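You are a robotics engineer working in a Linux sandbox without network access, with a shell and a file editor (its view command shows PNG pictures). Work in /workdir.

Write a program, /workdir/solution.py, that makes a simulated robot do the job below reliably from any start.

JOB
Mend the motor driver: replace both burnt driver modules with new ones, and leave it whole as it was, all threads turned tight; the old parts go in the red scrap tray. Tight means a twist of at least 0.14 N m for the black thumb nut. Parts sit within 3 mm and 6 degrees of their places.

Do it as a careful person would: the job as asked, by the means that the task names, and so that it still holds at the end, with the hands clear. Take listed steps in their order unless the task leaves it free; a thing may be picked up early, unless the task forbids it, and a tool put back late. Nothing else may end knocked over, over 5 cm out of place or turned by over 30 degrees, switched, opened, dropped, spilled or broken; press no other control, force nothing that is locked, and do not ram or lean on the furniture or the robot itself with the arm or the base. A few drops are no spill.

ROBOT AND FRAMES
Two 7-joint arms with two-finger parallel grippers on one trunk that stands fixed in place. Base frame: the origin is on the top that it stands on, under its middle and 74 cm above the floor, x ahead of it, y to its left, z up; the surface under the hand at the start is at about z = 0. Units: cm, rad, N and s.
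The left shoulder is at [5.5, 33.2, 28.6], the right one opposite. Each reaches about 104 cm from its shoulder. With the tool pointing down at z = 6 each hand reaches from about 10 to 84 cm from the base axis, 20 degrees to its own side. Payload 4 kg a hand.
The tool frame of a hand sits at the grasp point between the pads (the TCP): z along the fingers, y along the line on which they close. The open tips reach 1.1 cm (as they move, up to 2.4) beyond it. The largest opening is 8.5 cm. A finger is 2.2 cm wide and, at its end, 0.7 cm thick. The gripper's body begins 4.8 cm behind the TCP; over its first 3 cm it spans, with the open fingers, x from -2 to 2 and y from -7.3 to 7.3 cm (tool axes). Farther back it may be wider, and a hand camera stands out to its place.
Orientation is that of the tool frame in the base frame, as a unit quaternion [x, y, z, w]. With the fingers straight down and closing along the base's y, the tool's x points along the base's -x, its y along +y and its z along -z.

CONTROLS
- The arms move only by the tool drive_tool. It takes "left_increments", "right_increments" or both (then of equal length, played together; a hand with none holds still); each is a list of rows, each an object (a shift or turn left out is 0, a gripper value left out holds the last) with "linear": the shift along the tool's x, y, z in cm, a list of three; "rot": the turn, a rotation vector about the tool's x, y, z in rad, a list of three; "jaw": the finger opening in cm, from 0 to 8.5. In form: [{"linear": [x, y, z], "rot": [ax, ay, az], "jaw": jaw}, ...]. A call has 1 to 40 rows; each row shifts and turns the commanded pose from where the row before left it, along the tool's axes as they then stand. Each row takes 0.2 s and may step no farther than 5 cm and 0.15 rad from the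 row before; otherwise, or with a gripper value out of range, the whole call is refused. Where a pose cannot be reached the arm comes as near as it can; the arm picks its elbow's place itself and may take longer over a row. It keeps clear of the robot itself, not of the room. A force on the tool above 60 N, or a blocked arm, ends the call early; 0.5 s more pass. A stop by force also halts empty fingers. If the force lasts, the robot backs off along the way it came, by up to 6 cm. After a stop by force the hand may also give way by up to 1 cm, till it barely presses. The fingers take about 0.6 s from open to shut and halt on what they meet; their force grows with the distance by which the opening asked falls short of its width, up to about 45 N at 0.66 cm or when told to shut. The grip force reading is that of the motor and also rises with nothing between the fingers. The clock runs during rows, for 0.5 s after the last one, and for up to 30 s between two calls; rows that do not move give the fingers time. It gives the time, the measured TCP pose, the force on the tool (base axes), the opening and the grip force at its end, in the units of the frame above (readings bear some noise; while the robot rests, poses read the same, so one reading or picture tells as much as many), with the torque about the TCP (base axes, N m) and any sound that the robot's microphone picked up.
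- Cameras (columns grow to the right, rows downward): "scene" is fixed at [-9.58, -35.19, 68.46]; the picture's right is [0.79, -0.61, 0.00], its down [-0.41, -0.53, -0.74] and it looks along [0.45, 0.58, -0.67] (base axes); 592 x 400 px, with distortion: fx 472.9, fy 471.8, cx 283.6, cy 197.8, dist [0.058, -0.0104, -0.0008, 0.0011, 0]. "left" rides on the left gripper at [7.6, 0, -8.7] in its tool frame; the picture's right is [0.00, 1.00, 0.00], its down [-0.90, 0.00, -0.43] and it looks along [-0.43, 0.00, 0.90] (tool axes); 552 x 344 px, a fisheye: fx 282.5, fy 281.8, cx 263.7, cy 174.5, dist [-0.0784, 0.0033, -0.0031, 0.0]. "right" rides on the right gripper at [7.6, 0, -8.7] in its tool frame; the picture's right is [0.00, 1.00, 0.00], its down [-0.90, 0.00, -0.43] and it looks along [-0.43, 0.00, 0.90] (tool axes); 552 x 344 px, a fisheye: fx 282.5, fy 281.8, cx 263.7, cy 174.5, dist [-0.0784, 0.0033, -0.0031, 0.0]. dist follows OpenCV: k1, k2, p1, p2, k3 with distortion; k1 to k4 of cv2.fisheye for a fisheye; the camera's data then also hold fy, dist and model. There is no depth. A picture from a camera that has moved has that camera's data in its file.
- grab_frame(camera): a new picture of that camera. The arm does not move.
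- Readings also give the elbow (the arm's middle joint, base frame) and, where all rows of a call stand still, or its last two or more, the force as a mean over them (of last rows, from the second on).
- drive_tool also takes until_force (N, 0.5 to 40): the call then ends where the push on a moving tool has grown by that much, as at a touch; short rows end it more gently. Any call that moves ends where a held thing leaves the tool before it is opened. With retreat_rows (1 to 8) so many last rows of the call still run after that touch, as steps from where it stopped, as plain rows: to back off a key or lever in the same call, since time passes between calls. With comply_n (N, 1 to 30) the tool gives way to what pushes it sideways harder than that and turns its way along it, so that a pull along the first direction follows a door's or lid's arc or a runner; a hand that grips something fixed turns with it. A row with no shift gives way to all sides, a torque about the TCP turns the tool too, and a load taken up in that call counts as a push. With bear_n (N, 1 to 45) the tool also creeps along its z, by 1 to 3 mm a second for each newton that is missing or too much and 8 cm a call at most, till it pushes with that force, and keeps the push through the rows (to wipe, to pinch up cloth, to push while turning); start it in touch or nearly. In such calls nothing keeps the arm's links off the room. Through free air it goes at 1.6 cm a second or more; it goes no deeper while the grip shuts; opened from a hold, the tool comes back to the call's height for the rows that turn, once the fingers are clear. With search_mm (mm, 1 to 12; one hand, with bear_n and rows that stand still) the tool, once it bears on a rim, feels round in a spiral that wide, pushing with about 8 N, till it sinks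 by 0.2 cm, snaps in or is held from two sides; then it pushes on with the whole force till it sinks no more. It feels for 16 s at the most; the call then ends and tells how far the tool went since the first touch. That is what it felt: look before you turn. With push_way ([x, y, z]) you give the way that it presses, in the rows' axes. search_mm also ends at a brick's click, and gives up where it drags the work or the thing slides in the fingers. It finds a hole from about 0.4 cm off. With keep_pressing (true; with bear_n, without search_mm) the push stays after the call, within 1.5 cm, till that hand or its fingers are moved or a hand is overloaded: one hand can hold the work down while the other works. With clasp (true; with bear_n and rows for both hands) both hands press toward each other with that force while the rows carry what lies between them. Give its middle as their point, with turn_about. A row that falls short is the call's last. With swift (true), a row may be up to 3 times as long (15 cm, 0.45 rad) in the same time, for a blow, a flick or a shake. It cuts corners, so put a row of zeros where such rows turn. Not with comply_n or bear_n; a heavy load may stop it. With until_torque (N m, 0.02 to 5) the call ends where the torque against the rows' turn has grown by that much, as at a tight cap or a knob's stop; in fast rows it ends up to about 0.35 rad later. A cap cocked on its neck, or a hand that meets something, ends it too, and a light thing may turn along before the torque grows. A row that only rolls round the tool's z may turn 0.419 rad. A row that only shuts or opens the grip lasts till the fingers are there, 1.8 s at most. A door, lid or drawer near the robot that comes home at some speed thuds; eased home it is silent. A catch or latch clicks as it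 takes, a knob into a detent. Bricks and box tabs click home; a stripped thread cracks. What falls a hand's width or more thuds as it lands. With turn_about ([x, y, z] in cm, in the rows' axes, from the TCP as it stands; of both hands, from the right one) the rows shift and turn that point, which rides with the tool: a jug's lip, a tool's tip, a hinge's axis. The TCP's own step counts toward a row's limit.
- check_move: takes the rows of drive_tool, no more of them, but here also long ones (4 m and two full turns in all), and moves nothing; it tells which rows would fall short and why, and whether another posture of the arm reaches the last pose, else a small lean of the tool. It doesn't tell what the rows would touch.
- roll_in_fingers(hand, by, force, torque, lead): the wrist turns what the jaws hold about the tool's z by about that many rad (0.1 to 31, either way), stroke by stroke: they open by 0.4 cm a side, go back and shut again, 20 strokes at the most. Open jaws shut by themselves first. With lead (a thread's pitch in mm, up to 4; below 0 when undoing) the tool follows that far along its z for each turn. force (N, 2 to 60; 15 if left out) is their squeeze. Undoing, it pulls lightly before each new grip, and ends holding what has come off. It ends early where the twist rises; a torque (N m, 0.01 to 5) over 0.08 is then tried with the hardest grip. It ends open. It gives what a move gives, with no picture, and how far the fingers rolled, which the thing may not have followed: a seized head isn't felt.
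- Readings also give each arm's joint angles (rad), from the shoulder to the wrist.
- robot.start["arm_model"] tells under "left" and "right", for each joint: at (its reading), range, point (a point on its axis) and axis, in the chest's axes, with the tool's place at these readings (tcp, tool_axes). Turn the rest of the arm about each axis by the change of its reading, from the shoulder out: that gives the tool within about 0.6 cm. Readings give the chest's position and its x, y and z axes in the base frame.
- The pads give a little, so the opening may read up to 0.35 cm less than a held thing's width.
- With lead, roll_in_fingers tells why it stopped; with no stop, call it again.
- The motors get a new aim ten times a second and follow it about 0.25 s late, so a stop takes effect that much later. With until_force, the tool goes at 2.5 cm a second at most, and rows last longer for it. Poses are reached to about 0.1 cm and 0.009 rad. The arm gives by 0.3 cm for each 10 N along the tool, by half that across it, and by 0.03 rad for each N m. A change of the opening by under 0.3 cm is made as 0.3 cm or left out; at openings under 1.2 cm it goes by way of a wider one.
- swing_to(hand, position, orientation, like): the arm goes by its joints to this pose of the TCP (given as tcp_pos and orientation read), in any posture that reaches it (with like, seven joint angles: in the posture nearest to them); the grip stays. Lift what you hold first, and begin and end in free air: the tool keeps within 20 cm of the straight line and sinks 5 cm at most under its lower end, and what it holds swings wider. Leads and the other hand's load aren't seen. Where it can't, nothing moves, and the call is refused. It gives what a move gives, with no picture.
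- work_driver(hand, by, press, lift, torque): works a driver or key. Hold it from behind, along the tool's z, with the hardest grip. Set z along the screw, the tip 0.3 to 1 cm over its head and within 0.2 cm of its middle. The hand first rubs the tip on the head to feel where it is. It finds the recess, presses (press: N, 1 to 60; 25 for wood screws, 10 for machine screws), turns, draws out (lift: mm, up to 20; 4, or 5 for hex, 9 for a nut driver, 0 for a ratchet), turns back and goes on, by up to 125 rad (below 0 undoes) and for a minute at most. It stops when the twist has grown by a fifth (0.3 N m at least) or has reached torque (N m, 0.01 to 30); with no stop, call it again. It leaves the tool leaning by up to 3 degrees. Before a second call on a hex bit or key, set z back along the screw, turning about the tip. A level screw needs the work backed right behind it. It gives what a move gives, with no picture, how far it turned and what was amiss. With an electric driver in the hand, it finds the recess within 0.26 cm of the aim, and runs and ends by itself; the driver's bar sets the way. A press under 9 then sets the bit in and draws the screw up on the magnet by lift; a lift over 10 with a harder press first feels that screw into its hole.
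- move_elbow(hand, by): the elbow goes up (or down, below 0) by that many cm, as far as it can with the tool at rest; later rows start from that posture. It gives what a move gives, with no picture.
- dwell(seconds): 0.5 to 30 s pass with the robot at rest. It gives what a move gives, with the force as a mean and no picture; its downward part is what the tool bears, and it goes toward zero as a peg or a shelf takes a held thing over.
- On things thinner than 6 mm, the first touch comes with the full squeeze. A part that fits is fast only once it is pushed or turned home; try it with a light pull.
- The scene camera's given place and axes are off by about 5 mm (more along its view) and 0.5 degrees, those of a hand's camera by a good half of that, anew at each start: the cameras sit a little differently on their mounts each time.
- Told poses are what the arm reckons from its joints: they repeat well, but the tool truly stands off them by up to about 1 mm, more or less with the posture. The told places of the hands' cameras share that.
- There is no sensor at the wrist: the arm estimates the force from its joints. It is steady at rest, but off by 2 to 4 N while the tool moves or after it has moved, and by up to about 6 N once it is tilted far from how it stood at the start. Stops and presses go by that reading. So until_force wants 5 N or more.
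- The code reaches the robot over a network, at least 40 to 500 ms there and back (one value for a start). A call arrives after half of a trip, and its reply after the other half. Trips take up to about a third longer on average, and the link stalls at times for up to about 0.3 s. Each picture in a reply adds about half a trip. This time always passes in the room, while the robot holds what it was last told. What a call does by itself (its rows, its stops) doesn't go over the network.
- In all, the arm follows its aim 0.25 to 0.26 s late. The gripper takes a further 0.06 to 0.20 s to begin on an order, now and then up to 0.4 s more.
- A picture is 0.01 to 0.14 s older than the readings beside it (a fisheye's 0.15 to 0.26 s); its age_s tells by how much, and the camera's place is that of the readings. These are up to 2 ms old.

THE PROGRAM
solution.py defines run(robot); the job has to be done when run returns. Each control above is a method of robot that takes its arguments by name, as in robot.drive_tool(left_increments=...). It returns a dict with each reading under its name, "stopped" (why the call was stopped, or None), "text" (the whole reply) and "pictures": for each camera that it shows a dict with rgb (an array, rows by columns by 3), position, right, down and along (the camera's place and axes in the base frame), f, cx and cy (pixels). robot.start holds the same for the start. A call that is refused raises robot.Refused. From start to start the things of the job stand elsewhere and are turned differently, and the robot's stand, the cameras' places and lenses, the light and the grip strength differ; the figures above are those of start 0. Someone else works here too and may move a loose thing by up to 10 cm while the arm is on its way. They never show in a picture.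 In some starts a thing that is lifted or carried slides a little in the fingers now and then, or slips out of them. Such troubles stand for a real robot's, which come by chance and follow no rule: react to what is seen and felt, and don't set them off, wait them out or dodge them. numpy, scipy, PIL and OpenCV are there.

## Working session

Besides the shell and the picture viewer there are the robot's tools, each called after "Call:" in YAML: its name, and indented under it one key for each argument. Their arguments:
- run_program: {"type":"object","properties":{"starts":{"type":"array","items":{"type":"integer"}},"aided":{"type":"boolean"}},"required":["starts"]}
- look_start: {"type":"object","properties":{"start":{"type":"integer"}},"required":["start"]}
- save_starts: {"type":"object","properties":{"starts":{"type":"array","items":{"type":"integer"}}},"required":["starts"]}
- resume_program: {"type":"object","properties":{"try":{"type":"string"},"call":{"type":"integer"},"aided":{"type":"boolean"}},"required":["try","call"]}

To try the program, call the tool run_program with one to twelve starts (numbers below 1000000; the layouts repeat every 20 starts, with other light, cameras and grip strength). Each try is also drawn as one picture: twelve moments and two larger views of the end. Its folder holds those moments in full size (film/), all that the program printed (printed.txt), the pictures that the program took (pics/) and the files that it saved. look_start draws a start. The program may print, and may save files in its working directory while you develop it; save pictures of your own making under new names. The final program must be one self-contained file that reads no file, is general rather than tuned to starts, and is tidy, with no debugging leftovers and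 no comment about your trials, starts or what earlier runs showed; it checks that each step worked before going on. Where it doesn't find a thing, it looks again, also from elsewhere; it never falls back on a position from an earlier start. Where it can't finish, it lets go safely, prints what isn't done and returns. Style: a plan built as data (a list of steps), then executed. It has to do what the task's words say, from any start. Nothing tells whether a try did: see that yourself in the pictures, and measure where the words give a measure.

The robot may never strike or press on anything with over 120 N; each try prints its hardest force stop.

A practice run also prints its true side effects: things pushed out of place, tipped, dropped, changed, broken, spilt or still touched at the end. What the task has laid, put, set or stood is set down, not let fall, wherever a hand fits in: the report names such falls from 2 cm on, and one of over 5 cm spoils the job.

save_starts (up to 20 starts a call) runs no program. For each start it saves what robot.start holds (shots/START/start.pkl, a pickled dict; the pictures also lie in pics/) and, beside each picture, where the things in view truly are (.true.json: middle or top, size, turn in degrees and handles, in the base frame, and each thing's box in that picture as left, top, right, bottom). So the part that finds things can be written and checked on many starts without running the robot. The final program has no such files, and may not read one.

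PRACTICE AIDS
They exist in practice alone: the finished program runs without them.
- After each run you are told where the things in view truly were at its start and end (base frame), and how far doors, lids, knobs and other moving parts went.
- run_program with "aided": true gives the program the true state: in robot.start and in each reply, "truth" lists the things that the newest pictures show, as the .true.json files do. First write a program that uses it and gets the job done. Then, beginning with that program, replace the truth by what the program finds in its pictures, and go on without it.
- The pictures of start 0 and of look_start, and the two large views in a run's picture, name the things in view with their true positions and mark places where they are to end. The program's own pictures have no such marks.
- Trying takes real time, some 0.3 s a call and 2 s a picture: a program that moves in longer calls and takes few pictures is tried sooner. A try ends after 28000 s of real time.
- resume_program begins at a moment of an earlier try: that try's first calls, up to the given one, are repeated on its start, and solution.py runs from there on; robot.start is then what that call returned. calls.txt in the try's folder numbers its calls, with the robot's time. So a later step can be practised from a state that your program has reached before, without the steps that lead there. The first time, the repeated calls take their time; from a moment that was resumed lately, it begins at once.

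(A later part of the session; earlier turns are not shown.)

```bash
cd /workdir && cat src/f_arm.py
```

```text
# ---------------------------------------------------------------- arms

TIP = 2.3          # how far the nearly shut fingertips reach beyond the TCP
FINGER_HALF, FINGER_THICK = 1.1, 0.7
COLUMNS = [(0, 0), (5.5, 33.2), (5.5, -33.2)]   # where the robot stands on the bench


class Chain:
    """An arm's joints, to choose postures that keep the elbow near the robot."""

    def __init__(self, start, hand):
        model = start['arm_model'][hand]
        chest = Pose(start['chest position'], np.array(start['chest axes']).T)
        self.side = 1 if hand == 'left' else -1
        self.at, self.range, self.points = np.array(model['at']), np.array(model['range']), chest(model['point'])
        self.axes = np.array([unit(chest.axes @ axis) for axis in model['axis']])
        self.tool = chest @ Pose(model['tcp'], np.array(model['tool_axes']).T)

    def forward(self, joints):
        """The tool's pose, and a point and the axis of each joint."""
        frame, points, axes = Pose([0, 0, 0]), [], []
        for point, axis, turned in zip(self.points, self.axes, turn(self.axes * (joints - self.at)[:, None])):
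            points.append(frame(point))
            axes.append(frame.axes @ axis)
            frame = frame @ Pose(point - turned @ point, turned)
        return frame @ self.tool, np.array(points), np.array(axes)

    def swivel(self, joints):
        """How far the elbow leans outward from straight above the line from shoulder to wrist."""
        points = self.forward(joints)[1]
        line, elbow = unit(points[5] - points[1]), points[3] - points[1]
        up = unit(Z - line * line[2])
        return np.arctan2(self.side * elbow @ np.cross(up, line), elbow @ up)

    def solve(self, joints, goal, swivel=None):
        joints = np.array(joints, float)
        for _ in range(60):
            tool, points, axes = self.forward(joints)
            slopes = np.vstack([np.cross(axes, tool.place - points).T / 40, axes.T])
            error = np.r_[(goal.place - tool.place) / 40, Rotation.from_matrix(goal.axes @ tool.axes.T).as_rotvec()]
            if swivel is not None:
                now = self.swivel(joints)
                row = [(self.swivel(joints + 1e-4 * way) - now) / 1e-4 for way in np.eye(7)[:4]]
                slopes, error = np.vstack([slopes, row + [0, 0, 0]]), np.r_[error, swivel - now]
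            if np.abs(error).max() < 1e-3:
                return joints
            step = slopes.T @ np.linalg.solve(slopes @ slopes.T + 1e-4 * np.eye(len(error)), error)
            joints += step * min(1, 0.3 / np.abs(step).max())
        return None

    def posture(self, goal, swivel):
        """Joint angles for a tool pose with the elbow up, or None."""
        wrist = goal([0, 0, -31]) - self.points[1]
        lean = -np.sign(swivel) * 0.6
        joints = np.array([lean - self.side * np.arctan2(wrist[1], wrist[0]), 0.5, lean, 1.9, 0, 0.8, 0])
        joints[6] = self.side * swing_twist(self.forward(joints)[0].axes, goal.axes)[1]
        joints = self.solve(joints, goal, np.radians(swivel))
        if joints is None:
            return None
        joints[6] = wrap(joints[6], 2 * np.pi)
        return joints if ((joints > self.range[:, 0] + 0.03) & (joints < self.range[:, 1] - 0.03)).all() else None

    def route(self, start, end):
        """Postures between two others, so close together that the tool keeps to a straight line."""
        first, last = self.forward(start)[0], self.forward(end)[0]
        for count in range(1 + int(abs(end[6] - start[6]) / 2.4), 9):
            way = [start]
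            for part in np.arange(1, count) / count:
                joints = start + (end - start) * part
                axes = self.forward(joints)[0].axes
                pointing = unit(first.axes[:, 2] * (1 - part) + last.axes[:, 2] * part)
                goal = Pose(first.place * (1 - part) + last.place * part, turn(np.cross(axes[:, 2], pointing)) @ axes)
                solved = self.solve(joints, goal)
                way.append(joints if solved is None else solved)
            way.append(end)
            places = [self.forward(joints)[0].place for joints in way]
            bulges = [self.forward((a + b) / 2)[0].place - (p + q) / 2
                      for a, b, p, q in zip(way, way[1:], places, places[1:])]
            if np.linalg.norm(bulges, axis=1).max() < 0.7:
                break
        return way[1:-1]


def roll_rows(radians):
    count = 1 + int(abs(radians) / 0.41)
    return [{'rot': [0, 0, radians / count]}] * count


class Arm:
    """One arm with its gripper and camera. `aim` is the pose last commanded, `tool` the one measured."""

    def __init__(self, robot, hand):
        self.robot, self.hand = robot, hand
        self.chain = Chain(robot.start, hand)
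        self.mount = np.zeros(6)
        self.reply = robot.start
        self.aim = self.tool
        self.holds = None      # width of what is held
        self.parted = None     # where it last parted from a thing against the plan

    def reading(self, name):
        return np.array(self.reply[f'{self.hand}_{name}'], float)

    @property
    def tool(self):
        return Pose(self.reading('tcp_pos'), Rotation.from_quat(self.reading('orientation')).as_matrix())

    @property
    def width(self):
        return float(self.reading('grip_width'))

    def note(self, reply):
        """Take in a reply; the fingers go on shutting if what they held is gone."""
        self.reply = reply
        if self.holds and self.width < self.holds - 0.5:
            self.holds, self.aim, self.parted = None, self.tool, self.tool.place
            raise Trouble('it slipped out of the fingers')

    def look(self):
        time.sleep(0.3)
        return View(self.robot.grab_frame(camera=self.hand)['pictures'][self.hand], self.mount)

    def drive(self, rows, **options):
        """Play rows; gives the reason if they were stopped."""
        for first in range(0, len(rows), 40):
            self.note(self.robot.drive_tool(**{f'{self.hand}_increments': rows[first:first + 40]}, **options))
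            if self.reply['stopped']:
                break
        for row in rows:
            self.aim = self.aim @ Pose(row.get('linear', [0, 0, 0]), turn(row.get('rot', [0, 0, 0])))
        if self.reply['stopped'] or 'bear_n' in options:
            self.aim = self.tool
        return self.reply['stopped']

    def glide(self, goal, step=3.0, **options):
        """Go to a pose in a straight line; gives the reason if it was stopped."""
        tilt, twist = swing_twist(self.aim.axes, goal.axes)
        shift = goal.place - self.aim.place
        count = int(np.ceil(max(1, np.linalg.norm(shift) / step, (np.linalg.norm(tilt) + abs(twist)) / 0.14)))
        frames = [turn(tilt * k / count) @ self.aim.axes @ turn(Z * twist * k / count) for k in range(count + 1)]
        return self.drive([{'linear': (shift @ a / count).tolist(), 'rot': Rotation.from_matrix(a.T @ b).as_rotvec().tolist()}
                           for a, b in zip(frames, frames[1:])], **options)

    def shift(self, by, step=3.0, **options):
        return self.glide(Pose(self.aim.place + by, self.aim.axes), step, **options)

    def rise(self, z, step=3.0):
        if self.aim.place[2] < z:
            self.shift(Z * (z - self.aim.place[2]), step)

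    def jaw(self, opening):
        self.holds = None
        self.drive([{'jaw': float(opening)}])

    def grip(self, width):
        self.jaw(max(0, width - 1))
        if abs(self.width - width) > 0.35:
            self.jaw(width + 1)
            raise Trouble('the grip missed')
        self.holds = width

    def roll(self, **options):
        self.reply = self.robot.roll_in_fingers(hand=self.hand, **options)
        self.aim = self.tool
        return self.reply['stopped'] or ''

    def strain(self, goal, swivel=-20):
        """How far the wrist is rolled from its middle at a pose; infinite where it is out of reach."""
        joints = self.chain.posture(goal, swivel)
        if joints is None or min(apart(goal([7.6, 0, -8.7]), column) for column in COLUMNS) < 11:
            return np.inf
        return abs(joints[6])

    def travel(self, goal, swivel=-20, wrist=None):
        """Go through free air to a pose, with the elbow at that swivel. `wrist` sets the last joint instead of the roll."""
        postures = (self.chain.posture(goal, swivel + change) for change in (0, -12, 12, -24, 24))
        end = next((joints for joints in postures if joints is not None), None)
        if end is None:
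            raise Trouble(f'the {self.hand} hand cannot reach {np.round(goal.place)}')
        if wrist is not None:
            goal = goal @ Pose([0, 0, 0], turn(Z * self.chain.side * (wrist - end[6])))
            end[6] = wrist
        stops = [(self.chain.forward(joints)[0], joints) for joints in self.chain.route(self.reading('joint angles'), end)]
        for pose, joints in stops + [(goal, end)]:
            try:
                self.note(self.robot.swing_to(hand=self.hand, position=pose.place.tolist(), like=joints.tolist(),
                                              orientation=Rotation.from_matrix(pose.axes).as_quat().tolist()))
                self.aim = self.tool if self.reply['stopped'] else pose
            except self.robot.Refused:
                print('swing refused', pose.place, joints, __import__('sys').exc_info()[1])  #dev
                self.glide(pose)
        if np.linalg.norm(self.tool.place - goal.place) > 1 or np.abs(self.tool.axes - goal.axes).max() > 0.1:
            self.aim = self.tool
            raise Trouble(f'the {self.hand} hand was stopped on its way to {np.round(goal.place)}')

    def views(self, stations):
        """Look from one station after the other, leaving out those that the empty hand does not get to."""
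        for station in stations:
            try:
                self.travel(station)
            except Trouble:
                continue
            yield self.look()
```

```bash
cd /workdir && sed -n 1,480p src/g_job.py
```

```text
# ---------------------------------------------------------------- the job

# Places are in the frame of the chassis: its middle at table height, y along its studs.
CRUISE, CARRY = 11.6, 13.0         # TCP heights at which the fingers, and what they hold, clear everything
BOARD_TOP, MAT_TOP = 1.0, 1.2
STUD_Y, STUD_TOP = 7.8, 8.3
NUT_STARTED, NUT_DOWN = 8.7, 8.2   # heights of a nut's middle on the first thread, and on the guard
SOCKETS = (4.5, 1.5, -1.5, -4.5)
SEATED, PAD_TOP = 3.08, 3.66       # heights of a seated module's origin and top
HOLDERS = [(-7.5, -15.7), (-7.5, -21.7)]
PILE = (9.3, 2.0)
NUT_SPOTS = {-1: (7.0, 15.0), 1: (3.0, 15.0)}
TURNING_SPOT = (-9.3, -7.0)
LOOKOUTS = [(-8, -19), (-8, -4), (-10, -32), (2, -16), (-14, -14), (2, 0), (0, 14), (-10, 12)]
FEELING = [0 * X] + [radius * spoke for radius in (0.14, 0.28) for spoke in spokes(6)]


def seat(y):
    return Pose([0, y, SEATED], about(Z, -90))


class Job:
    def __init__(self, robot):
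        self.robot = robot
        self.left, self.right = Arm(robot, 'left'), Arm(robot, 'right')
        self.site = None       # pose of the chassis, which has some play in its nest
        self.board = None      # the same frame, fixed to the board that carries the nest
        self.tray = None
        self.scrap = 0 * X     # where the last burnt module was put
        self.plates = {}       # where each plate was last seen or put
        self.nuts = {}         # the same for each nut that is off its stud
        self.burnt = []        # sockets of the burnt modules
        self.sound = []        # sockets that hold a sound module
        self.pulled = []       # sockets whose burnt module is out
        self.others = []       # places of dark parts that are not the one looked for
        self.hint = None       # where the part in work was last seen or held

    def over(self, x, y, z=CRUISE, yaw=180):
        return self.site @ Pose([x, y, z], down(yaw))

    # ------------------------------------------------------------ handling

    def take(self, arm, grip, opening, width):
        """Come down the last bit to a grip and shut the fingers on that width."""
        arm.jaw(opening)
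        arm.glide(grip @ Pose([0, 0, -2.2]))
        arm.glide(grip, 0.45, until_force=12)
        if (grip.place - arm.tool.place) @ grip.axes[:, 2] > 0.35:
            raise Trouble('the fingers met something')
        arm.grip(width)

    def set_down(self, arm, pose, opening):
        """Lower what is held till it stands, at about this pose of the tool, and let go."""
        arm.glide(pose.raised(1.3))
        arm.shift(-Z * 3.5, 0.2, until_force=7)
        arm.jaw(opening)

    def let_go(self):
        """Put down what is held, and take both hands up and apart."""
        for arm in (self.left, self.right):
            arm.drive([{}])
            arm.aim = arm.tool
            if arm.holds:
                arm.shift(-Z * arm.tool.place[2], 0.3, until_force=7)
                arm.parted = arm.tool.place
            if arm.holds or (arm.width > 1 and arm.reading('grip_force') > 10):
                arm.jaw(min(8.5, arm.width + 1))
            if arm.parted is not None:
                self.hint, arm.parted = arm.parted, None
            arm.rise(CARRY)
        if self.site is not None:
            self.park_right()

    def blocks(self):
        """What stands on the bench: the middle of each top, and its half sizes."""
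        blocks = [(self.board @ Pose([0, 2, BOARD_TOP]), (12, 28)), (self.board @ Pose([0, 20, MAT_TOP]), (10, 9))]
        blocks += [(self.board @ Pose([x, y, 1.7]), (0.7, 1.3)) for x, y in HOLDERS] + [(self.site.at(2.0), (5.6, 10))]
        blocks += [(self.tray.at(2.9), (4.7, 5.7))] if self.tray else []
        return blocks + [(pose, (Plate.HALF_X, Plate.HALF_Y)) for pose in self.plates.values()]

    def floors(self, place):
        """The levels on which a part can lie at a place."""
        levels = [0]
        for top, half in sorted(self.blocks(), key=lambda block: block[0].place[2]):
            outside = (np.abs(top.inverse()(place)[:2]) - half).max()
            if outside < 1:
                levels = (levels if outside > -1 else []) + [top.place[2]]
        return levels

    def room(self, grip, opening):
        """How far the open fingers at a grip stay from the bench and from what stands on it."""
        outline = [(opening / 2, TIP), (opening / 2 + FINGER_THICK, TIP), (opening / 2 + 2, TIP - 4)]
        points = grip([[x, side * y, z] for x in np.linspace(-1, 1, 5) * FINGER_HALF for y, z in outline for side in (-1, 1)])
        clear = points[:, 2]
        for top, half in self.blocks():
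            local = top.inverse()(points)
            clear = np.minimum(clear, np.maximum(local[:, 2], (np.abs(local[:, :2]) - half).max(axis=1)))
        return clear.min()

    # ------------------------------------------------------------ loose small parts

    def is_loose(self, kind, place):
        """Tells a loose part from what belongs where it is."""
        x, y, z = self.site.inverse()(place)
        fixtures = [self.site([0, y, 0]) for y in SOCKETS if y in self.sound or y not in self.pulled] * int(z < 5)
        if kind is not NEW:
            fixtures += [self.board([*holder, 0]) for holder in HOLDERS] + self.others
        in_tray = self.tray and (np.abs(self.tray.inverse()(place)[:2]) < (4.7, 5.7)).all()
        return (-26 < x < 20 and -42 < y < 30 and -1 < z < 10 and not in_tray
                and all(apart(place, fixture) > 1.2 for fixture in fixtures))

    def loose_views(self, kind, stations):
        """Views in which the tray and the fitted modules, which are as red as a new module, are blacked out."""
        for view in self.left.views(stations):
            if kind is NEW:
                view.hide(self.tray(box(4.75, 5.75, 1, 2.9, BODY, BODY).corners))
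                for each in self.seats():
                    view.hide((self.site @ each)(1.1 * NEW.corners))
            yield view

    def match(self, kind, views, near):
        """The pose of the part that two views show near a place, or None."""
        spots = [[spot for spot in kind.spots(view) if apart(spot, near) < 10] for view in views]
        meetings = [meeting(np.array([view.camera.place for view in views]), pair) for pair in product(*spots)]
        places = [place for group in ([place for place, gap in meetings if gap < 0.8], spots[0] + spots[1])
                  for place in sorted(group, key=lambda place: apart(place, near))
                  if apart(place, near) < 5 and self.is_loose(kind, place)]
        for place in places[:3]:
            pose, wrong = kind.fit_resting(views, place, self.floors(place))
            print(kind.name, place, pose.place, pose.yaw, pose.tilt, kind.lowest(pose), wrong)  #dev
            if wrong < 0.4 and self.is_loose(kind, pose.place):
                return pose
        return None

    def measure(self, kind, near):
        """Look at a place from two or three sides; gives the pose of the part that lies there, or None."""
        side, views = np.sign(near[1] - self.site.place[1]), []
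        stations = [Pose(near, down(180 - 65 * way)).at(CRUISE) @ Pose(X * 7 * abs(way)) for way in (0, side, -side)]
        for view in self.loose_views(kind, stations):
            for other in views:
                pose = self.match(kind, [other, view], near)
                if pose is not None:
                    return pose
            views.append(view)
        return None

    def find(self, kind, *hints):
        """The pose of a loose part: it is looked for at the hinted places, then ever farther over the bench."""
        def places():
            known = [hint for hint in hints if hint is not None]
            yield from known
            start = (known + [self.site([*LOOKOUTS[0], 0]) + 6 * Y])[0]
            stations = sorted((self.over(x, y, 18) for x, y in LOOKOUTS), key=lambda station: apart(station.place, start))
            for view in self.loose_views(kind, stations):
                spots = [spot for spot in kind.spots(view) if self.is_loose(kind, spot)]
                yield from sorted(spots, key=lambda spot: apart(spot, start))

        self.left.jaw(8.5)
        tried = []
        for place in places():
            if all(apart(place, other) > 2 for other in tried) and self.left.strain(Pose(place, down(180)).at(CRUISE)) < 3:
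                tried.append(place)
                pose = self.measure(kind, place)
                if pose is not None:
                    self.hint = pose.place
                    return pose
        raise Trouble(f'the {kind.name} was not found')

    def ways_to_hold(self, part, holds):
        """Each hold that closes on a level line, with the upright tool's axes for it."""
        lines = [(hold, part.axes @ hold.axis) for hold in holds if (part.axes @ hold.up)[2] >= 0.65 * hold.up.any()]
        return [(hold, down(heading(line) + side)) for hold, line in lines for side in (90, -90) if abs(line[2]) < 0.2]

    def plan_grip(self, kind, part, hold, upright, leans=(0, 0)):
        """The best grip with the tool at the first lean, if the part is to be set down at the second; and its worth."""
        axes = upright @ about(Y, leans[0])
        touched = part(hold.middle + np.linspace(-1, 1, 11)[:, None] * hold.half)
        later = axes @ about(Y, -leans[1]) @ -Z
        floor = (part(kind.corners) @ later).min()

        def worth(grip):
            x, _, z = grip.inverse()(touched).T
            cover = ramp(FINGER_HALF - np.abs(x), -0.1, 0.2) * ramp(TIP - z, 0, 0.85)
            tips = grip([[-FINGER_HALF, 0, TIP], [FINGER_HALF, 0, TIP]])
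            clear = min(self.room(grip, hold.width + 0.8), (tips @ later).min() - floor)
            return cover.mean() - 10 * max(0, 0.15 - clear) - 0.1 * abs(x.mean())

        grip = max((Pose(part(hold.middle), axes) @ Pose([x, 0, hold.depth - less - TIP])
                    for x in np.linspace(-0.6, 0.6, 9) for less in np.arange(0, 1.2, 0.05)), key=worth)
        return grip, worth(grip) - 0.02 * self.left.strain(grip @ Pose([0, 0, -4.5])) ** 2

    def pick(self, kind, part, hold, grip):
        """Pick a part up, looking once more on the way; gives its pose in the tool."""
        arm, held, near = self.left, grip.inverse() @ part, grip @ Pose([0, 0, -4.5])
        arm.travel(near.at(max(CRUISE, near.place[2])))
        arm.jaw(hold.width + 0.8)
        arm.glide(near)
        seen, wrong = kind.fit([arm.look()], part, SLIDE)
        print('again', seen.place, seen.yaw, wrong)  #dev
        if wrong > 0.9 or apart(seen.place, part.place) > 0.6:
            raise Trouble(f'the {kind.name} is no longer where it was')
        self.take(arm, seen @ held.inverse() if wrong < 0.3 else grip, hold.width + 0.8, hold.width)
        return held

    def rearrange(self, kind, part):
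        """Carry a part to a free spot, turning it toward upright by leaning the hand away from the chassis."""
        arm, spot, up = self.left, self.board([*TURNING_SPOT, BOARD_TOP]), part.axes[:, 2]
        plans = []
        for hold, upright in self.ways_to_hold(part, kind.holds):
            tilt = np.degrees(np.arctan2(up @ upright[:, 0], up[2]))
            ready = apart(part.place, spot) < 2 and upright[:, 0] @ self.board.axes[:, 1] < -0.95 and not -150 < tilt < 50
            if ready:
                lean = min(kind.lean, 0.4 * abs(tilt))
                leans, yaw = (-lean, min(60, abs(tilt) - lean)), 270
            elif abs(tilt) < 50:
                leans, yaw = (0, tilt), 270 if tilt > 0 else 90
            else:
                leans, yaw = (0, 0), 90 if tilt > 0 else 270
            grip, worth = self.plan_grip(kind, part, hold, upright, leans)
            plans.append((worth * (1.5 if hold is BY_SIDES else 1) + ready, hold, grip, down(yaw) @ about(Y, leans[1])))
            print('  option', hold.width, tilt, leans, (grip.inverse() @ part).place, worth)  #dev
        _, hold, grip, axes = max(plans, key=lambda plan: plan[0])
        held = self.pick(kind, part, hold, grip)
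        end = Pose([0, 0, 0], self.board.axes @ axes)
        end = Pose(spot - flat(end(held.place)) - Z * kind.lowest(end @ held), end.axes)
        height = 9 if self.site.inverse()(part.place)[0] < -7 else CARRY
        arm.rise(height)
        arm.travel(end.at(height))
        self.set_down(arm, end, hold.width + 1.2)
        self.hint = spot
        arm.glide(arm.aim @ Pose([0, 0, -3.5]))
        arm.rise(CRUISE)

    def fetch(self, kind, *hints):
        """Find a part and pick it up, upright and held as it is fitted; gives its pose in the tool."""
        for _ in range(7):
            part = self.find(kind, *hints)
            if part.tilt < 10:
                (grip, worth), hold = max(((self.plan_grip(kind, part, hold, upright), hold)
                                           for hold, upright in self.ways_to_hold(part, kind.fitting_holds)),
                                          key=lambda plan: plan[0][1])
                print('  grip', (grip.inverse() @ part).place, worth)  #dev
                if worth > 0.35:
                    return self.pick(kind, part, hold, grip)
            self.rearrange(kind, part)
            hints = [self.hint]
        raise Trouble(f'the {kind.name} could not be stood upright')

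    # ------------------------------------------------------------ getting ready

    def find_driver(self):
        views = [View(picture) for picture in self.robot.start['pictures'].values()]
        for y in (15, 0, -15, 30):
            pose, score = max((GUARD.spot(view, GUARD.top) for view in views), key=lambda spot: spot[1])
            if score > 0.75:
                self.site = pose.at(0)
                return
            self.left.travel(Pose([28, y, 22], about(Y, -20) @ down(180)))
            views = [self.left.look()]
        raise Trouble('no yellow fan guard is in sight')

    def park_right(self):
        self.right.rise(CRUISE)
        self.right.travel(Pose([30, -50, 19], down(0)), 20, wrist=0)

    def clear_the_way(self):
        x, y, _ = self.site.place
        here = self.right.tool.place
        self.right.travel(Pose([min(here[0], x), here[1], 21], down(0)), -5, wrist=0)
        self.park_right()
        here = self.left.tool.place
        self.left.travel(Pose([min(here[0], x), min(here[1], y + 12), 21], down(180)))

    def calibrate(self):
        """Look at the guard from four sides, to place it and to learn how the camera sits on the hand."""
        views, poses = [], []
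        for x, y, z, yaw in ((0, 0, 16, 270), (0, 0, 16, 180), (0, 0, 16, 90), (-1, -16, 20, 180)):
            self.left.travel(self.over(x, y, z, yaw))
            views.append(self.left.look())
            guess, score = GUARD.spot(views[-1], GUARD.top)
            if score < 0.6:
                raise Trouble('the fan guard is out of sight')
            poses.append(GUARD.fit(views[-1], guess, SLIDE_AND_RISE, 0.75)[0])
            self.site = guess.at(0)
        mount, guard, share = fit_mount(views, poses)
        print('mount', mount, guard.place, guard.yaw, share)  #dev
        if share < 0.65:
            raise Trouble('the views of the fan guard do not agree')
        self.left.mount, self.site, self.board = mount, guard.at(0), guard.at(0)
        self.plates = {plate.name: guard.at(plate.top) for plate in (GUARD, FAN, SINK)}

    # ------------------------------------------------------------ nuts

    def follow_guard(self, view):
        """Place the closed chassis anew by the guard that lies on it."""
        guard, share = GUARD.fit(view, self.site.at(GUARD.top), SLIDE, 0.25)
        print('guard', guard.place, guard.yaw, share)  #dev
        if share > 0.6:
            self.site = guard.at(0)

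    def wind(self, wrist):
        """Roll the open hand round a nut to this wrist angle: near the wrist's stops the elbow swings wide."""
        self.left.jaw(2.7)
        self.left.drive(roll_rows(wrist - self.left.reading('joint angles')[6]))

    def screw(self, strokes):
        """Turn a nut on, stroke by stroke; tells whether the twist rose."""
        for _ in range(strokes):
            self.wind(-1.1)
            if 'twist' in self.left.roll(by=2.1, force=30, lead=0.8, torque=0.22):
                return True
        return False

    def spin(self, pairs, way):
        """Turn a free-running nut by pairs of 2 rad strokes, following its thread."""
        self.wind(0.6 if way < 0 else -1.1)
        stroke = [{'jaw': 1.0}, *roll_rows(2 * way), {'jaw': 2.7}, *roll_rows(-2 * way), {'linear': [0, 0, 0.025 * way]}]
        for _ in range(pairs):
            self.left.drive(2 * stroke)

    def unscrew(self, end):
        """Undo a nut; ends holding it, and gives its pose in the tool."""
        arm = self.left
        arm.travel(self.over(0, end * STUD_Y, CARRY, 90), -10)
        self.follow_guard(arm.look())
        self.take(arm, self.over(0, end * STUD_Y, 10.15, 90), 3.0, 1.95)
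        self.spin(8, -1)
        if not any('come off' in arm.roll(by=-15, force=30, lead=-1.0) for _ in range(3)):
            raise Trouble('the nut does not come off')
        self.nuts[end] = self.hint = self.site([0, end * STUD_Y, NUT_STARTED])
        arm.grip(1.9)
        return Pose([0, 0, arm.tool.place[2] - NUT_STARTED - 0.05])

    def take_off_nut(self, end):
        arm, spot = self.left, self.board([*NUT_SPOTS[end], MAT_TOP + 0.7])
        self.others = [place for other, place in self.nuts.items() if other != end]
        held = self.fetch(NUT, self.hint, spot) if end in self.nuts else self.unscrew(end)
        arm.rise(CARRY)
        arm.look()  #dev
        arm.travel(self.over(*NUT_SPOTS[end], CARRY))
        self.set_down(arm, Pose(spot, arm.aim.axes) @ Pose(-held.place), 3.0)
        arm.rise(CRUISE)
        self.nuts[end] = self.find(NUT, spot).place

    def start_nut(self, end):
        """Set a nut on its stud: there it sinks lower than where it stands on the stud's end."""
        arm = self.left
        self.others = [place for other, place in self.nuts.items() if other != end]
        held = self.fetch(NUT, self.hint, self.nuts[end])
        arm.rise(CARRY)
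        arm.travel(self.over(0, end * STUD_Y, CARRY))
        self.follow_guard(arm.look())
        on_end = NUT_STARTED + 0.33 + held.place[2]
        for offset in [0 * X, 0.45 * Y] + FEELING:
            above = self.over(*(end * STUD_Y * Y + offset)[:2], 0) @ Pose(-flat(held.place))
            arm.glide(above.at(on_end + 1.0), 1.0)
            arm.shift(-Z * 1.6, 0.15, until_force=6)
            print('nut down', offset, arm.tool.place[2] - held.place[2])  #dev
            if arm.tool.place[2] < on_end - 0.19:
                arm.jaw(2.7)
                arm.glide(above.at(NUT_STARTED + 1.75))
                del self.nuts[end]
                return
            on_end = max(on_end, arm.tool.place[2])
            arm.shift(Z * 0.6)
        arm.rise(CARRY)
        arm.travel(Pose(self.board([*NUT_SPOTS[end], CARRY]), arm.aim.axes))
        raise Trouble('the nut does not go onto its stud')

    def holds_fast(self):
        """Turn on with the hardest grip till a twist of about twice the one needed is felt, or slips the fingers."""
        arm, twists, narrowest = self.left, [], np.inf
        arm.jaw(0)
        for _ in range(16):
            narrowest = min(narrowest, arm.width)
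            arm.drive([{'rot': [0, 0, 0.08]}, {}])
            twists.append(arm.reading('ft_torque')[2])
            print('  twist', twists[-1], arm.width)  #dev
            if sum(twists[-5:]) / 5 > 0.27 or arm.width > narrowest + 0.1:
                return True
        return False

    def tighten(self, end):
        arm = self.left
        for _ in range(5):
            if self.screw(6):
                self.wind(-0.5)
                arm.glide(Pose(self.site([0, end * STUD_Y, 10.1]), arm.aim.axes))
                if self.holds_fast():
                    arm.jaw(3.0)
                    return
        raise Trouble('the nut does not get tight')

    def is_down(self):
        """Feel for the top of the nut under the hand: it must sit on the guard."""
        arm = self.left
        arm.rise(NUT_DOWN + 0.7 + TIP + 0.9)
        arm.jaw(0)
        arm.shift(-Z * 1.5, 0.15, until_force=6)
        high = arm.tool.place[2] - TIP - 0.8 - NUT_DOWN
        print('nut top', high)  #dev
        arm.rise(CARRY)
        return abs(high) < 0.22

    def put_on_nut(self, end):
        arm = self.left
        if end in self.nuts:
            self.start_nut(end)
            if not self.screw(2):
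                self.spin(7, 1)
        else:
            arm.travel(self.over(0, end * STUD_Y, CARRY, 270))
            self.nuts[end] = self.site([0, end * STUD_Y, NUT_STARTED])
            self.take(arm, arm.aim.at(10.15), 3.0, 1.95)
            del self.nuts[end]
        self.tighten(end)
        if not self.is_down():
            self.take_off_nut(end)
            raise Trouble('the nut jammed before it was down')

    # ------------------------------------------------------------ plates

    def above_plate(self, pose):
        hovers = [pose.at(max(CRUISE, pose.place[2] + 4)) @ Pose([0, 0, 0], down(yaw)) for yaw in (90, 270)]
        return hovers[0] if self.left.strain(hovers[0]) < 2.6 else hovers[1]

    def find_plate(self, plate):
        """The pose of a plate: it is looked for where it should be, then all over the bench."""
        def best_spot(view):
            return max((plate.spot(view, z) for z in (BOARD_TOP + plate.thickness, 5, 8)), key=lambda spot: spot[1])[0]

        def guesses():
            yield self.plates[plate.name]
            for view in self.left.views(self.over(x, y, 20) for x, y in [(-3, 0), *LOOKOUTS]):
                guess = best_spot(view)
                if apart(guess.place, self.site.place) < 28:
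                    yield guess

        self.left.jaw(8.5)
        for guess in guesses():
            self.left.travel(self.above_plate(Pose(guess.place, about(Z, guess.yaw))))
            view = self.left.look()
            for start, free in ((guess, SLIDE_AND_RISE), (None, SLIDE_AND_RISE), (None, ANY_WAY)):
                pose, share = plate.fit(view, start or best_spot(view), free, 0.75)
                print(plate.name, pose.place, pose.yaw, pose.tilt, share)  #dev
                if share > 0.85:
                    level = min((plate.top, plate.piled), key=lambda z: abs(z - pose.place[2]))
                    self.plates[plate.name] = pose.at(level) if abs(level - pose.place[2]) < 0.2 else pose
                    return self.plates[plate.name]
        raise Trouble(f'the {plate.name} was not found')

    def lift_plate(self, plate, pose):
        """Lift a plate by its sides till it clears the studs; gives its pose in the tool."""
        arm = self.left
        grip = pose @ Pose(Z * (TIP + 0.1 - plate.thickness), down(90 if arm.aim.axes[:, 0] @ pose.axes[:, 1] < 0 else 270))
        self.take(arm, grip, 5.6, 4.4)
        arm.rise(STUD_TOP + 1.7 + TIP + 0.1, 1.0)
        return grip.inverse() @ pose

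    def carry_plate(self, plate, held, goal):
        """Carry a plate over its goal; gives its pose in the tool as it is then seen."""
        arm = self.left
        arm.glide((goal @ held.inverse()).at(arm.aim.place[2]), 2.0)
        view = arm.look()
        for free in (SLIDE_AND_RISE, ANY_WAY):
            pose, share = plate.fit(view, arm.tool @ held, free, 0.75)
            print('in hand', held.place, (arm.tool.inverse() @ pose).place, pose.yaw, pose.tilt, share)  #dev
            if share > 0.7:
                return arm.tool.inverse() @ pose
        return held

    def take_off_plate(self, plate):
        arm, goal = self.left, self.board @ Pose([*PILE, plate.piled])
        pose = self.find_plate(plate)
        if apart(pose.place, goal.place) > 1 or pose.tilt > 5:
            held = self.carry_plate(plate, self.lift_plate(plate, pose), goal)
            self.plates[plate.name] = goal
            self.set_down(arm, goal @ held.inverse(), 5.6)
```

```bash
cd /workdir && cp -r src tmp/src_v030 && sed -n 480,730p src/g_job.py; cat dev/tail.py
```

```text
            self.set_down(arm, goal @ held.inverse(), 5.6)
            arm.rise(CRUISE)
            if apart(self.find_plate(plate).place, goal.place) > 1:
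                raise Trouble(f'the {plate.name} does not lie where it was put')

    def sits_on_studs(self, plate, pose):
        return apart(pose.place, self.site.place) < 0.4 and abs(pose.place[2] - plate.top) < 0.25 and pose.tilt < 3

    def put_on_plate(self, plate):
        arm = self.left
        pose = self.find_plate(plate)
        if not self.sits_on_studs(plate, pose):
            held = self.carry_plate(plate, self.lift_plate(plate, pose), self.site)
            for offset in FEELING:
                goal = self.site @ Pose(offset[[1, 0, 2]] + Z * plate.top) @ held.inverse()
                above = goal.raised(STUD_TOP + 0.8 + plate.thickness - plate.top)
                arm.rise(above.place[2], 1.0)
                arm.glide(above, 0.5)
                arm.glide(goal.raised(-0.15), 0.3, until_force=8)
                print('plate down', offset, arm.tool.place[2] - goal.place[2])  #dev
                if arm.tool.place[2] < goal.place[2] + 0.4:
                    break
            else:
                arm.rise(above.place[2] + 1, 1.0)
                arm.glide((pose @ held.inverse()).at(arm.aim.place[2]), 2.0)
                raise Trouble(f'the {plate.name} does not go onto the studs')
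            arm.jaw(5.6)
            self.plates[plate.name] = self.site.at(plate.top)
            arm.rise(CRUISE)
            pose = self.find_plate(plate)
            if not self.sits_on_studs(plate, pose):
                raise Trouble(f'the {plate.name} does not sit flat on the studs')
        self.site = Pose(flat(pose.place), about(Z, pose.yaw))

    # ------------------------------------------------------------ modules

    def seats(self):
        return [seat(y) for y in self.sound]

    def measure_chassis(self):
        """Place the open chassis anew by the sound modules in it."""
        for x, yaw in ((-2, 180), (-4, 180), (0, 150), (0, 210)):
            self.left.travel(self.over(x, 0, CRUISE + 0.5, yaw))
            view = self.left.look()
            windows = [Window(view, self.site(each.place), 1.7, module_looks) for each in self.seats()]
            site, wrong = fit_solid(windows, NEW.solid, self.site, SLIDE, self.seats())
            print('site', site.place, site.yaw, wrong)  #dev
            if wrong < 0.35:
                self.site = site
                return view
        raise Trouble('the modules in the chassis could not be measured')

    def find_burnt(self):
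        """A sound module carries a pale blue pad."""
        self.left.jaw(5.6)
        for x in (-2, -4, 0):
            self.left.travel(self.over(x, 0, CRUISE + 0.5))
            view = self.left.look()
            pads = np.array([[(0.2 + dx, y + dy, PAD_TOP) for dx in (-0.4, 0.4) for dy in (-0.4, 0.4)] for y in SOCKETS])
            blue = view.sample(view.rgb, view.project(self.site(pads)))[..., 2].mean(axis=1)
            print('pads', blue)  #dev
            self.burnt = [y for y, level in zip(SOCKETS, blue) if level < 0.5 * blue.max()]
            self.sound = [y for y in SOCKETS if y not in self.burnt]
            if len(self.burnt) == 2:
                return
        raise Trouble('two burnt modules do not show')

    def find_tray(self, arm):
        """Place the scrap tray; gives the view that showed it."""
        last = [self.site.inverse()(self.tray.place)[:2] - (3, 0)] if self.tray else []
        for x, y in last + [(1, -17), (1, -26), (-6, -17), (4, -8), (-8, -28)]:
            arm.travel(self.over(x, y, 16), -20 if arm is self.left else -5)
            view = arm.look()
            for pose, length, width, _ in view.patches(module_looks(view.rgb)[..., 0] > 0.5, 2.9):
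                if 10 < length < 14.5 and 8 < width < 12:
                    print('tray', pose.place, pose.yaw, length, width)  #dev
                    self.tray = pose.at(0)
                    return view
        raise Trouble('the scrap tray was not found')

    def pull(self, y):
        """One hand holds the chassis down by the next module inward while the other pulls; gives the puller."""
        side = int(np.sign(y))
        puller, holder = (self.left, self.right) if side > 0 else (self.right, self.left)
        self.measure_chassis()
        yaw = {self.left: 270, self.right: 90}
        hold = about(Y, 8) @ about(X, 37 * side) @ down(yaw[holder])
        hold = self.site @ Pose([0.2, y - 3.3 * side, PAD_TOP], hold) @ Pose([-FINGER_HALF, 0, -TIP - 0.05])
        grip = self.site @ Pose([0, y, 2.45], about(X, -12 * side) @ down(yaw[puller])) @ Pose([0, 0, -TIP])
        self.left.travel(self.over(0, 12, 14, 270))
        self.right.travel(self.over(0, -22, 16, 90), -5)
        holder.jaw(0)
        holder.travel(hold.raised(7), -5)
        holder.shift(-Z * 6.6)
        holder.drive([{}] * 3, bear_n=30, push_way=(-hold.axes[2]).tolist(), keep_pressing=True)
        puller.travel(Pose(grip.place + [0, 2 * side, 7], grip.axes), -10)
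        self.take(puller, grip, 3.8, 2.8)
        puller.shift(Z * 2.0, 0.15)
        puller.look()  #dev
        self.pulled.append(y)
        puller.shift(np.array([0, side, 6.5]))
        puller.shift(np.array([0, 6.0 * side, 0]))
        holder.shift(Z * 8)
        holder.aim = holder.tool
        if holder is self.right:
            self.park_right()
        else:
            holder.travel(self.over(0, 12, 14, 270))
        return puller

    def count_scrap(self):
        """How many modules lie in the tray, by the dark area in it."""
        view = self.find_tray(self.left)
        inside = np.dstack([*np.meshgrid(np.arange(-3.9, 4, 0.1), np.arange(-4.9, 5, 0.1)), np.full((99, 79), 2.5)])
        r, g, _ = cv2.split(view.sample(view.rgb, view.project(self.tray(inside))))
        area = (r - g < 0.35 * np.median(r - g)).sum() * 0.01
        print('scrap', area)  #dev
        return round(area / 5.2)

    def scrap_burnt(self, index):
        y = self.burnt[index]
        if y not in self.pulled:
            arm = self.pull(y)
        elif self.count_scrap() > index:
            return
        else:
            arm, self.others = self.left, list(self.nuts.values())
            part = self.find(BURNT, self.hint)
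            (grip, _), hold = max(((self.plan_grip(BURNT, part, hold, upright), hold)
                                   for hold, upright in self.ways_to_hold(part, BURNT.holds)), key=lambda plan: plan[0][1])
            self.pick(BURNT, part, hold, grip)
            arm.rise(CARRY)
        self.find_tray(arm)
        place = self.scrap = max(self.tray([[0, 2, CRUISE], [0, -2, CRUISE]]), key=lambda place: apart(place, self.scrap))
        tool = min((Pose(place, self.tray.axes @ down(yaw)) for yaw in (90, 270)), key=arm.strain)
        arm.travel(tool)
        self.hint = place
        self.set_down(arm, tool.at(4.2), 3.6)
        arm.rise(CRUISE)
        if arm is self.right:
            self.park_right()
        if self.count_scrap() <= index:
            raise Trouble('the burnt module is not in the tray')

    def stands_in_socket(self, y):
        """Tells whether a new module stands in a socket, home or not."""
        pose, wrong = NEW.fit([self.measure_chassis()], (self.site @ seat(y)).raised(0.3), SLIDE_AND_RISE,
                              [self.site @ each for each in self.seats()])
        off = (self.site @ seat(y)).inverse() @ pose
        print('in socket', off.place, off.yaw, wrong)  #dev
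        return wrong < 0.35 and apart(off.place, 0 * X) < 0.5 and -0.5 < off.place[2] < 1.4 and abs(off.yaw) < 8

    def insert(self, y):
        """Fetch a new module and stand it in a socket."""
        arm = self.left
        held = self.fetch(NEW, self.hint)
        home = self.site @ seat(y) @ held.inverse()
        arm.rise(CARRY)
        arm.travel(home.at(CARRY), -10)
        arm.glide(home.raised(2.2))
        arm.look()  #dev
        arm.glide(home.raised(1.0), 0.25, until_force=6)
        arm.drive([{}] * 2, bear_n=15, search_mm=3)
        print('depth', arm.tool.place - home.place)  #dev
        arm.jaw(3.8)
        arm.shift(Z * 7)
        arm.aim = arm.tool
        self.hint = home(held.place)

    def press_home(self, y):
        """Press on a module's pad with the shut fingers; tells whether it sank to its seat."""
        arm = self.left
        arm.jaw(0)
        for x, force in ((-0.1, 40), (-0.4, 45), (0.2, 45)):
            press = self.over(x, y, PAD_TOP + TIP + 1.3, 90)
            arm.travel(press.at(CRUISE), -10)
            arm.glide(press)
            arm.drive([{}] * 8, bear_n=force)
            high = arm.tool.place[2] - PAD_TOP - TIP
            print('pressed', self.site.inverse()(arm.tool.place), high, arm.reply.get('heard'))  #dev
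            arm.shift(Z * 7)
            arm.aim = arm.tool
            if high < 0.11:
                break
        arm.jaw(5.6)
        return high < 0.11

    def fit_new(self, index):
        y = self.burnt[index]
        if not (self.stands_in_socket(y) and self.press_home(y)):
            self.insert(y)
            if not (self.stands_in_socket(y) and self.press_home(y)):
                raise Trouble('the new module is not home in its socket')
        self.sound.append(y)
        self.measure_chassis()

    def withdraw(self):
        self.left.travel(self.over(-2, 6, 18))
        self.left.look()  #dev


PLAN = [
    ('find the driver', Job.find_driver),
    ('clear the way', Job.clear_the_way),
    ('measure the driver', Job.calibrate),
    ('take off the right nut', Job.take_off_nut, -1),
    ('take off the left nut', Job.take_off_nut, 1),
    ('take off the fan guard', Job.take_off_plate, GUARD),
    ('take off the fan block', Job.take_off_plate, FAN),
    ('take off the heat sink', Job.take_off_plate, SINK),
    ('find the burnt modules', Job.find_burnt),
    ('scrap the first burnt module', Job.scrap_burnt, 0),
    ('fit the first new module', Job.fit_new, 0),
    ('scrap the second burnt module', Job.scrap_burnt, 1),
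    ('fit the second new module', Job.fit_new, 1),
    ('put on the heat sink', Job.put_on_plate, SINK),
    ('put on the fan block', Job.put_on_plate, FAN),
    ('put on the fan guard', Job.put_on_plate, GUARD),
    ('screw on the left nut', Job.put_on_nut, 1),
    ('screw on the right nut', Job.put_on_nut, -1),
    ('withdraw', Job.withdraw),
]
TRIES = 4


def perform(job, name, action, *arguments):
    """Do one step, beginning it anew after a mishap; tells whether it got done."""
    job.hint = None
    for _ in range(TRIES):
        try:
            action(job, *arguments)
            return True
        except (Trouble, job.robot.Refused) as trouble:
            print(f'Trouble with "{name}": {trouble}')
        try:
            job.let_go()
        except (Trouble, job.robot.Refused) as trouble:
            print(f'Trouble with letting go: {trouble}')
    return False


def run(robot):
    job = Job(robot)
    for number, step in enumerate(PLAN):
        if not perform(job, *step):
            print('Not done: ' + '; '.join(name for name, *_ in PLAN[number:]))
            return
    print('The driver is mended.')


# ---- development wrapper
import pickle, base64, traceback
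np.set_printoptions(suppress=True, precision=3, linewidth=220)
_print = print
def print(*a):
    with open('log.txt', 'a') as f: _print(*a, file=f)
    if str(a[0]).startswith('Trouble'): _print(*a)

class Spy:
    def __init__(s, robot, n):
        s.r, s.start, s.Refused, s.n, s.step = robot, robot.start, robot.Refused, n, ''
        s.pending = s.inside = False
        s.rng = np.random.default_rng(int(abs(robot.start['left_tcp_pos'][0] * 100 + robot.start['right_tcp_pos'][1] * 1e4)) + SEED)
        s.drops = set(s.rng.choice(DROPS[0], DROPS[1], replace=False)) if DROPS else ()
    def __getattr__(s, name):
        def call(**kw):
            h = kw.get('hand') or kw.get('camera') or ('left' if 'left_increments' in kw else 'right')
            arm = getattr(s.job, h)
            if s.pending and arm.holds and name in ('swing_to', 'drive_tool') and len(kw) in (1, 4) and not s.inside:
                rows = kw.get(h + '_increments') or []
                way = np.linalg.norm(np.array(kw['position']) - arm.tool.place) if name == 'swing_to' else sum(np.linalg.norm(r.get('linear', 0)) for r in rows)
                if way > 1.5 and s.rng.random() < 0.15 + way / 30:
                    s.pending, s.inside = False, True
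                    if name == 'swing_to':
                        keep = arm.holds; arm.shift((np.array(kw['position']) - arm.tool.place) * s.rng.random())
                    else:
                        s.drive_tool(**{h + '_increments': rows[:1 + s.rng.integers(len(rows))]})
                    s.drive_tool(**{h + '_increments': [{'jaw': arm.holds + 0.7}]})
                    res = s.drive_tool(**{h + '_increments': [{'jaw': max(0, arm.holds - 1)}]})
                    print('DROP', s.step, res[h + '_tcp_pos'], res.get('heard')); s.inside = False
                    return res
            s.n += 1
            res = getattr(s.r, name)(**kw)
            if name == 'grab_frame':
                pic = dict(res['pictures'][h]); arm = getattr(s.job, h)
                pic.update(tcp=arm.tool.place, R=arm.tool.axes, truth=res.get('truth'), width=arm.width, mount=arm.mount, step=s.step)
                if s.job.site is not None: pic['site'] = (s.job.site.place, s.job.site.axes)
                pickle.dump(pic, open(f'p{s.n:03d}.pkl', 'wb')); print(f'   {s.n} picture {h}')
                return res
            rows = kw.get(h + '_increments')
            what = f"{len(rows)} rows {rows[0] if len(rows) == 1 and 'jaw' in rows[0] else ''}" if rows else ''
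            opt = {k: v for k, v in kw.items() if not k.endswith('increments') and k not in ('hand', 'position', 'orientation', 'like', 'push_way')}
            print(f"   {s.n} {h[0]} {name[:5]} {what} {opt or ''} -> {res[h + '_tcp_pos']} F {res[h + '_ft_force']} w {res[h + '_grip_width']} q7 {res[h + '_joint angles'][6]:.2f} el {np.round(res[h + '_elbow'])} t {res['t']} {res.get('heard') or ''} {res.get('fingers rolled') or ''} {(res['stopped'] or '')[:200]}")
            return res
        return call

def run(robot):
    first, calls = 0, 0
    if STATE:
        saved = pickle.loads(base64.b64decode(STATE)); first, calls = saved['next'], saved['calls']
        robot.start.setdefault('arm_model', saved['arm_model'])
    spy = Spy(robot, calls); job = Job(spy); spy.job = job
    pack = lambda v: ('pose', v.place, v.axes) if isinstance(v, Pose) else {k: pack(x) for k, x in v.items()} if isinstance(v, dict) else v
    unpack = lambda v: Pose(*v[1:]) if isinstance(v, tuple) and len(v) == 3 and isinstance(v[0], str) else {k: unpack(x) for k, x in v.items()} if isinstance(v, dict) else v
    if STATE:
        vars(job).update(unpack(saved['job'])); job.left.mount = saved['mount']
    for number, (name, action, *arguments) in list(enumerate(PLAN))[first:LAST]:
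        print(f'== {number} {name} (after call {spy.n})'); spy.step = name; spy.pending = number in spy.drops
        try:
            if not perform(job, name, action, *arguments):
                print('FAILED', number, name); _print('FAILED', number, name); return
        except Exception as e:
            print('FAILED', traceback.format_exc()); _print('FAILED', number, name, repr(e))
            return
        pickle.dump(dict(next=number + 1, calls=spy.n, arm_model=robot.start['arm_model'], mount=job.left.mount,
                         job=pack({k: v for k, v in vars(job).items() if k not in ('robot', 'left', 'right')})), open(f'state{number + 1}.pkl', 'wb'))
    print('ALL DONE'); _print('ALL DONE')
```

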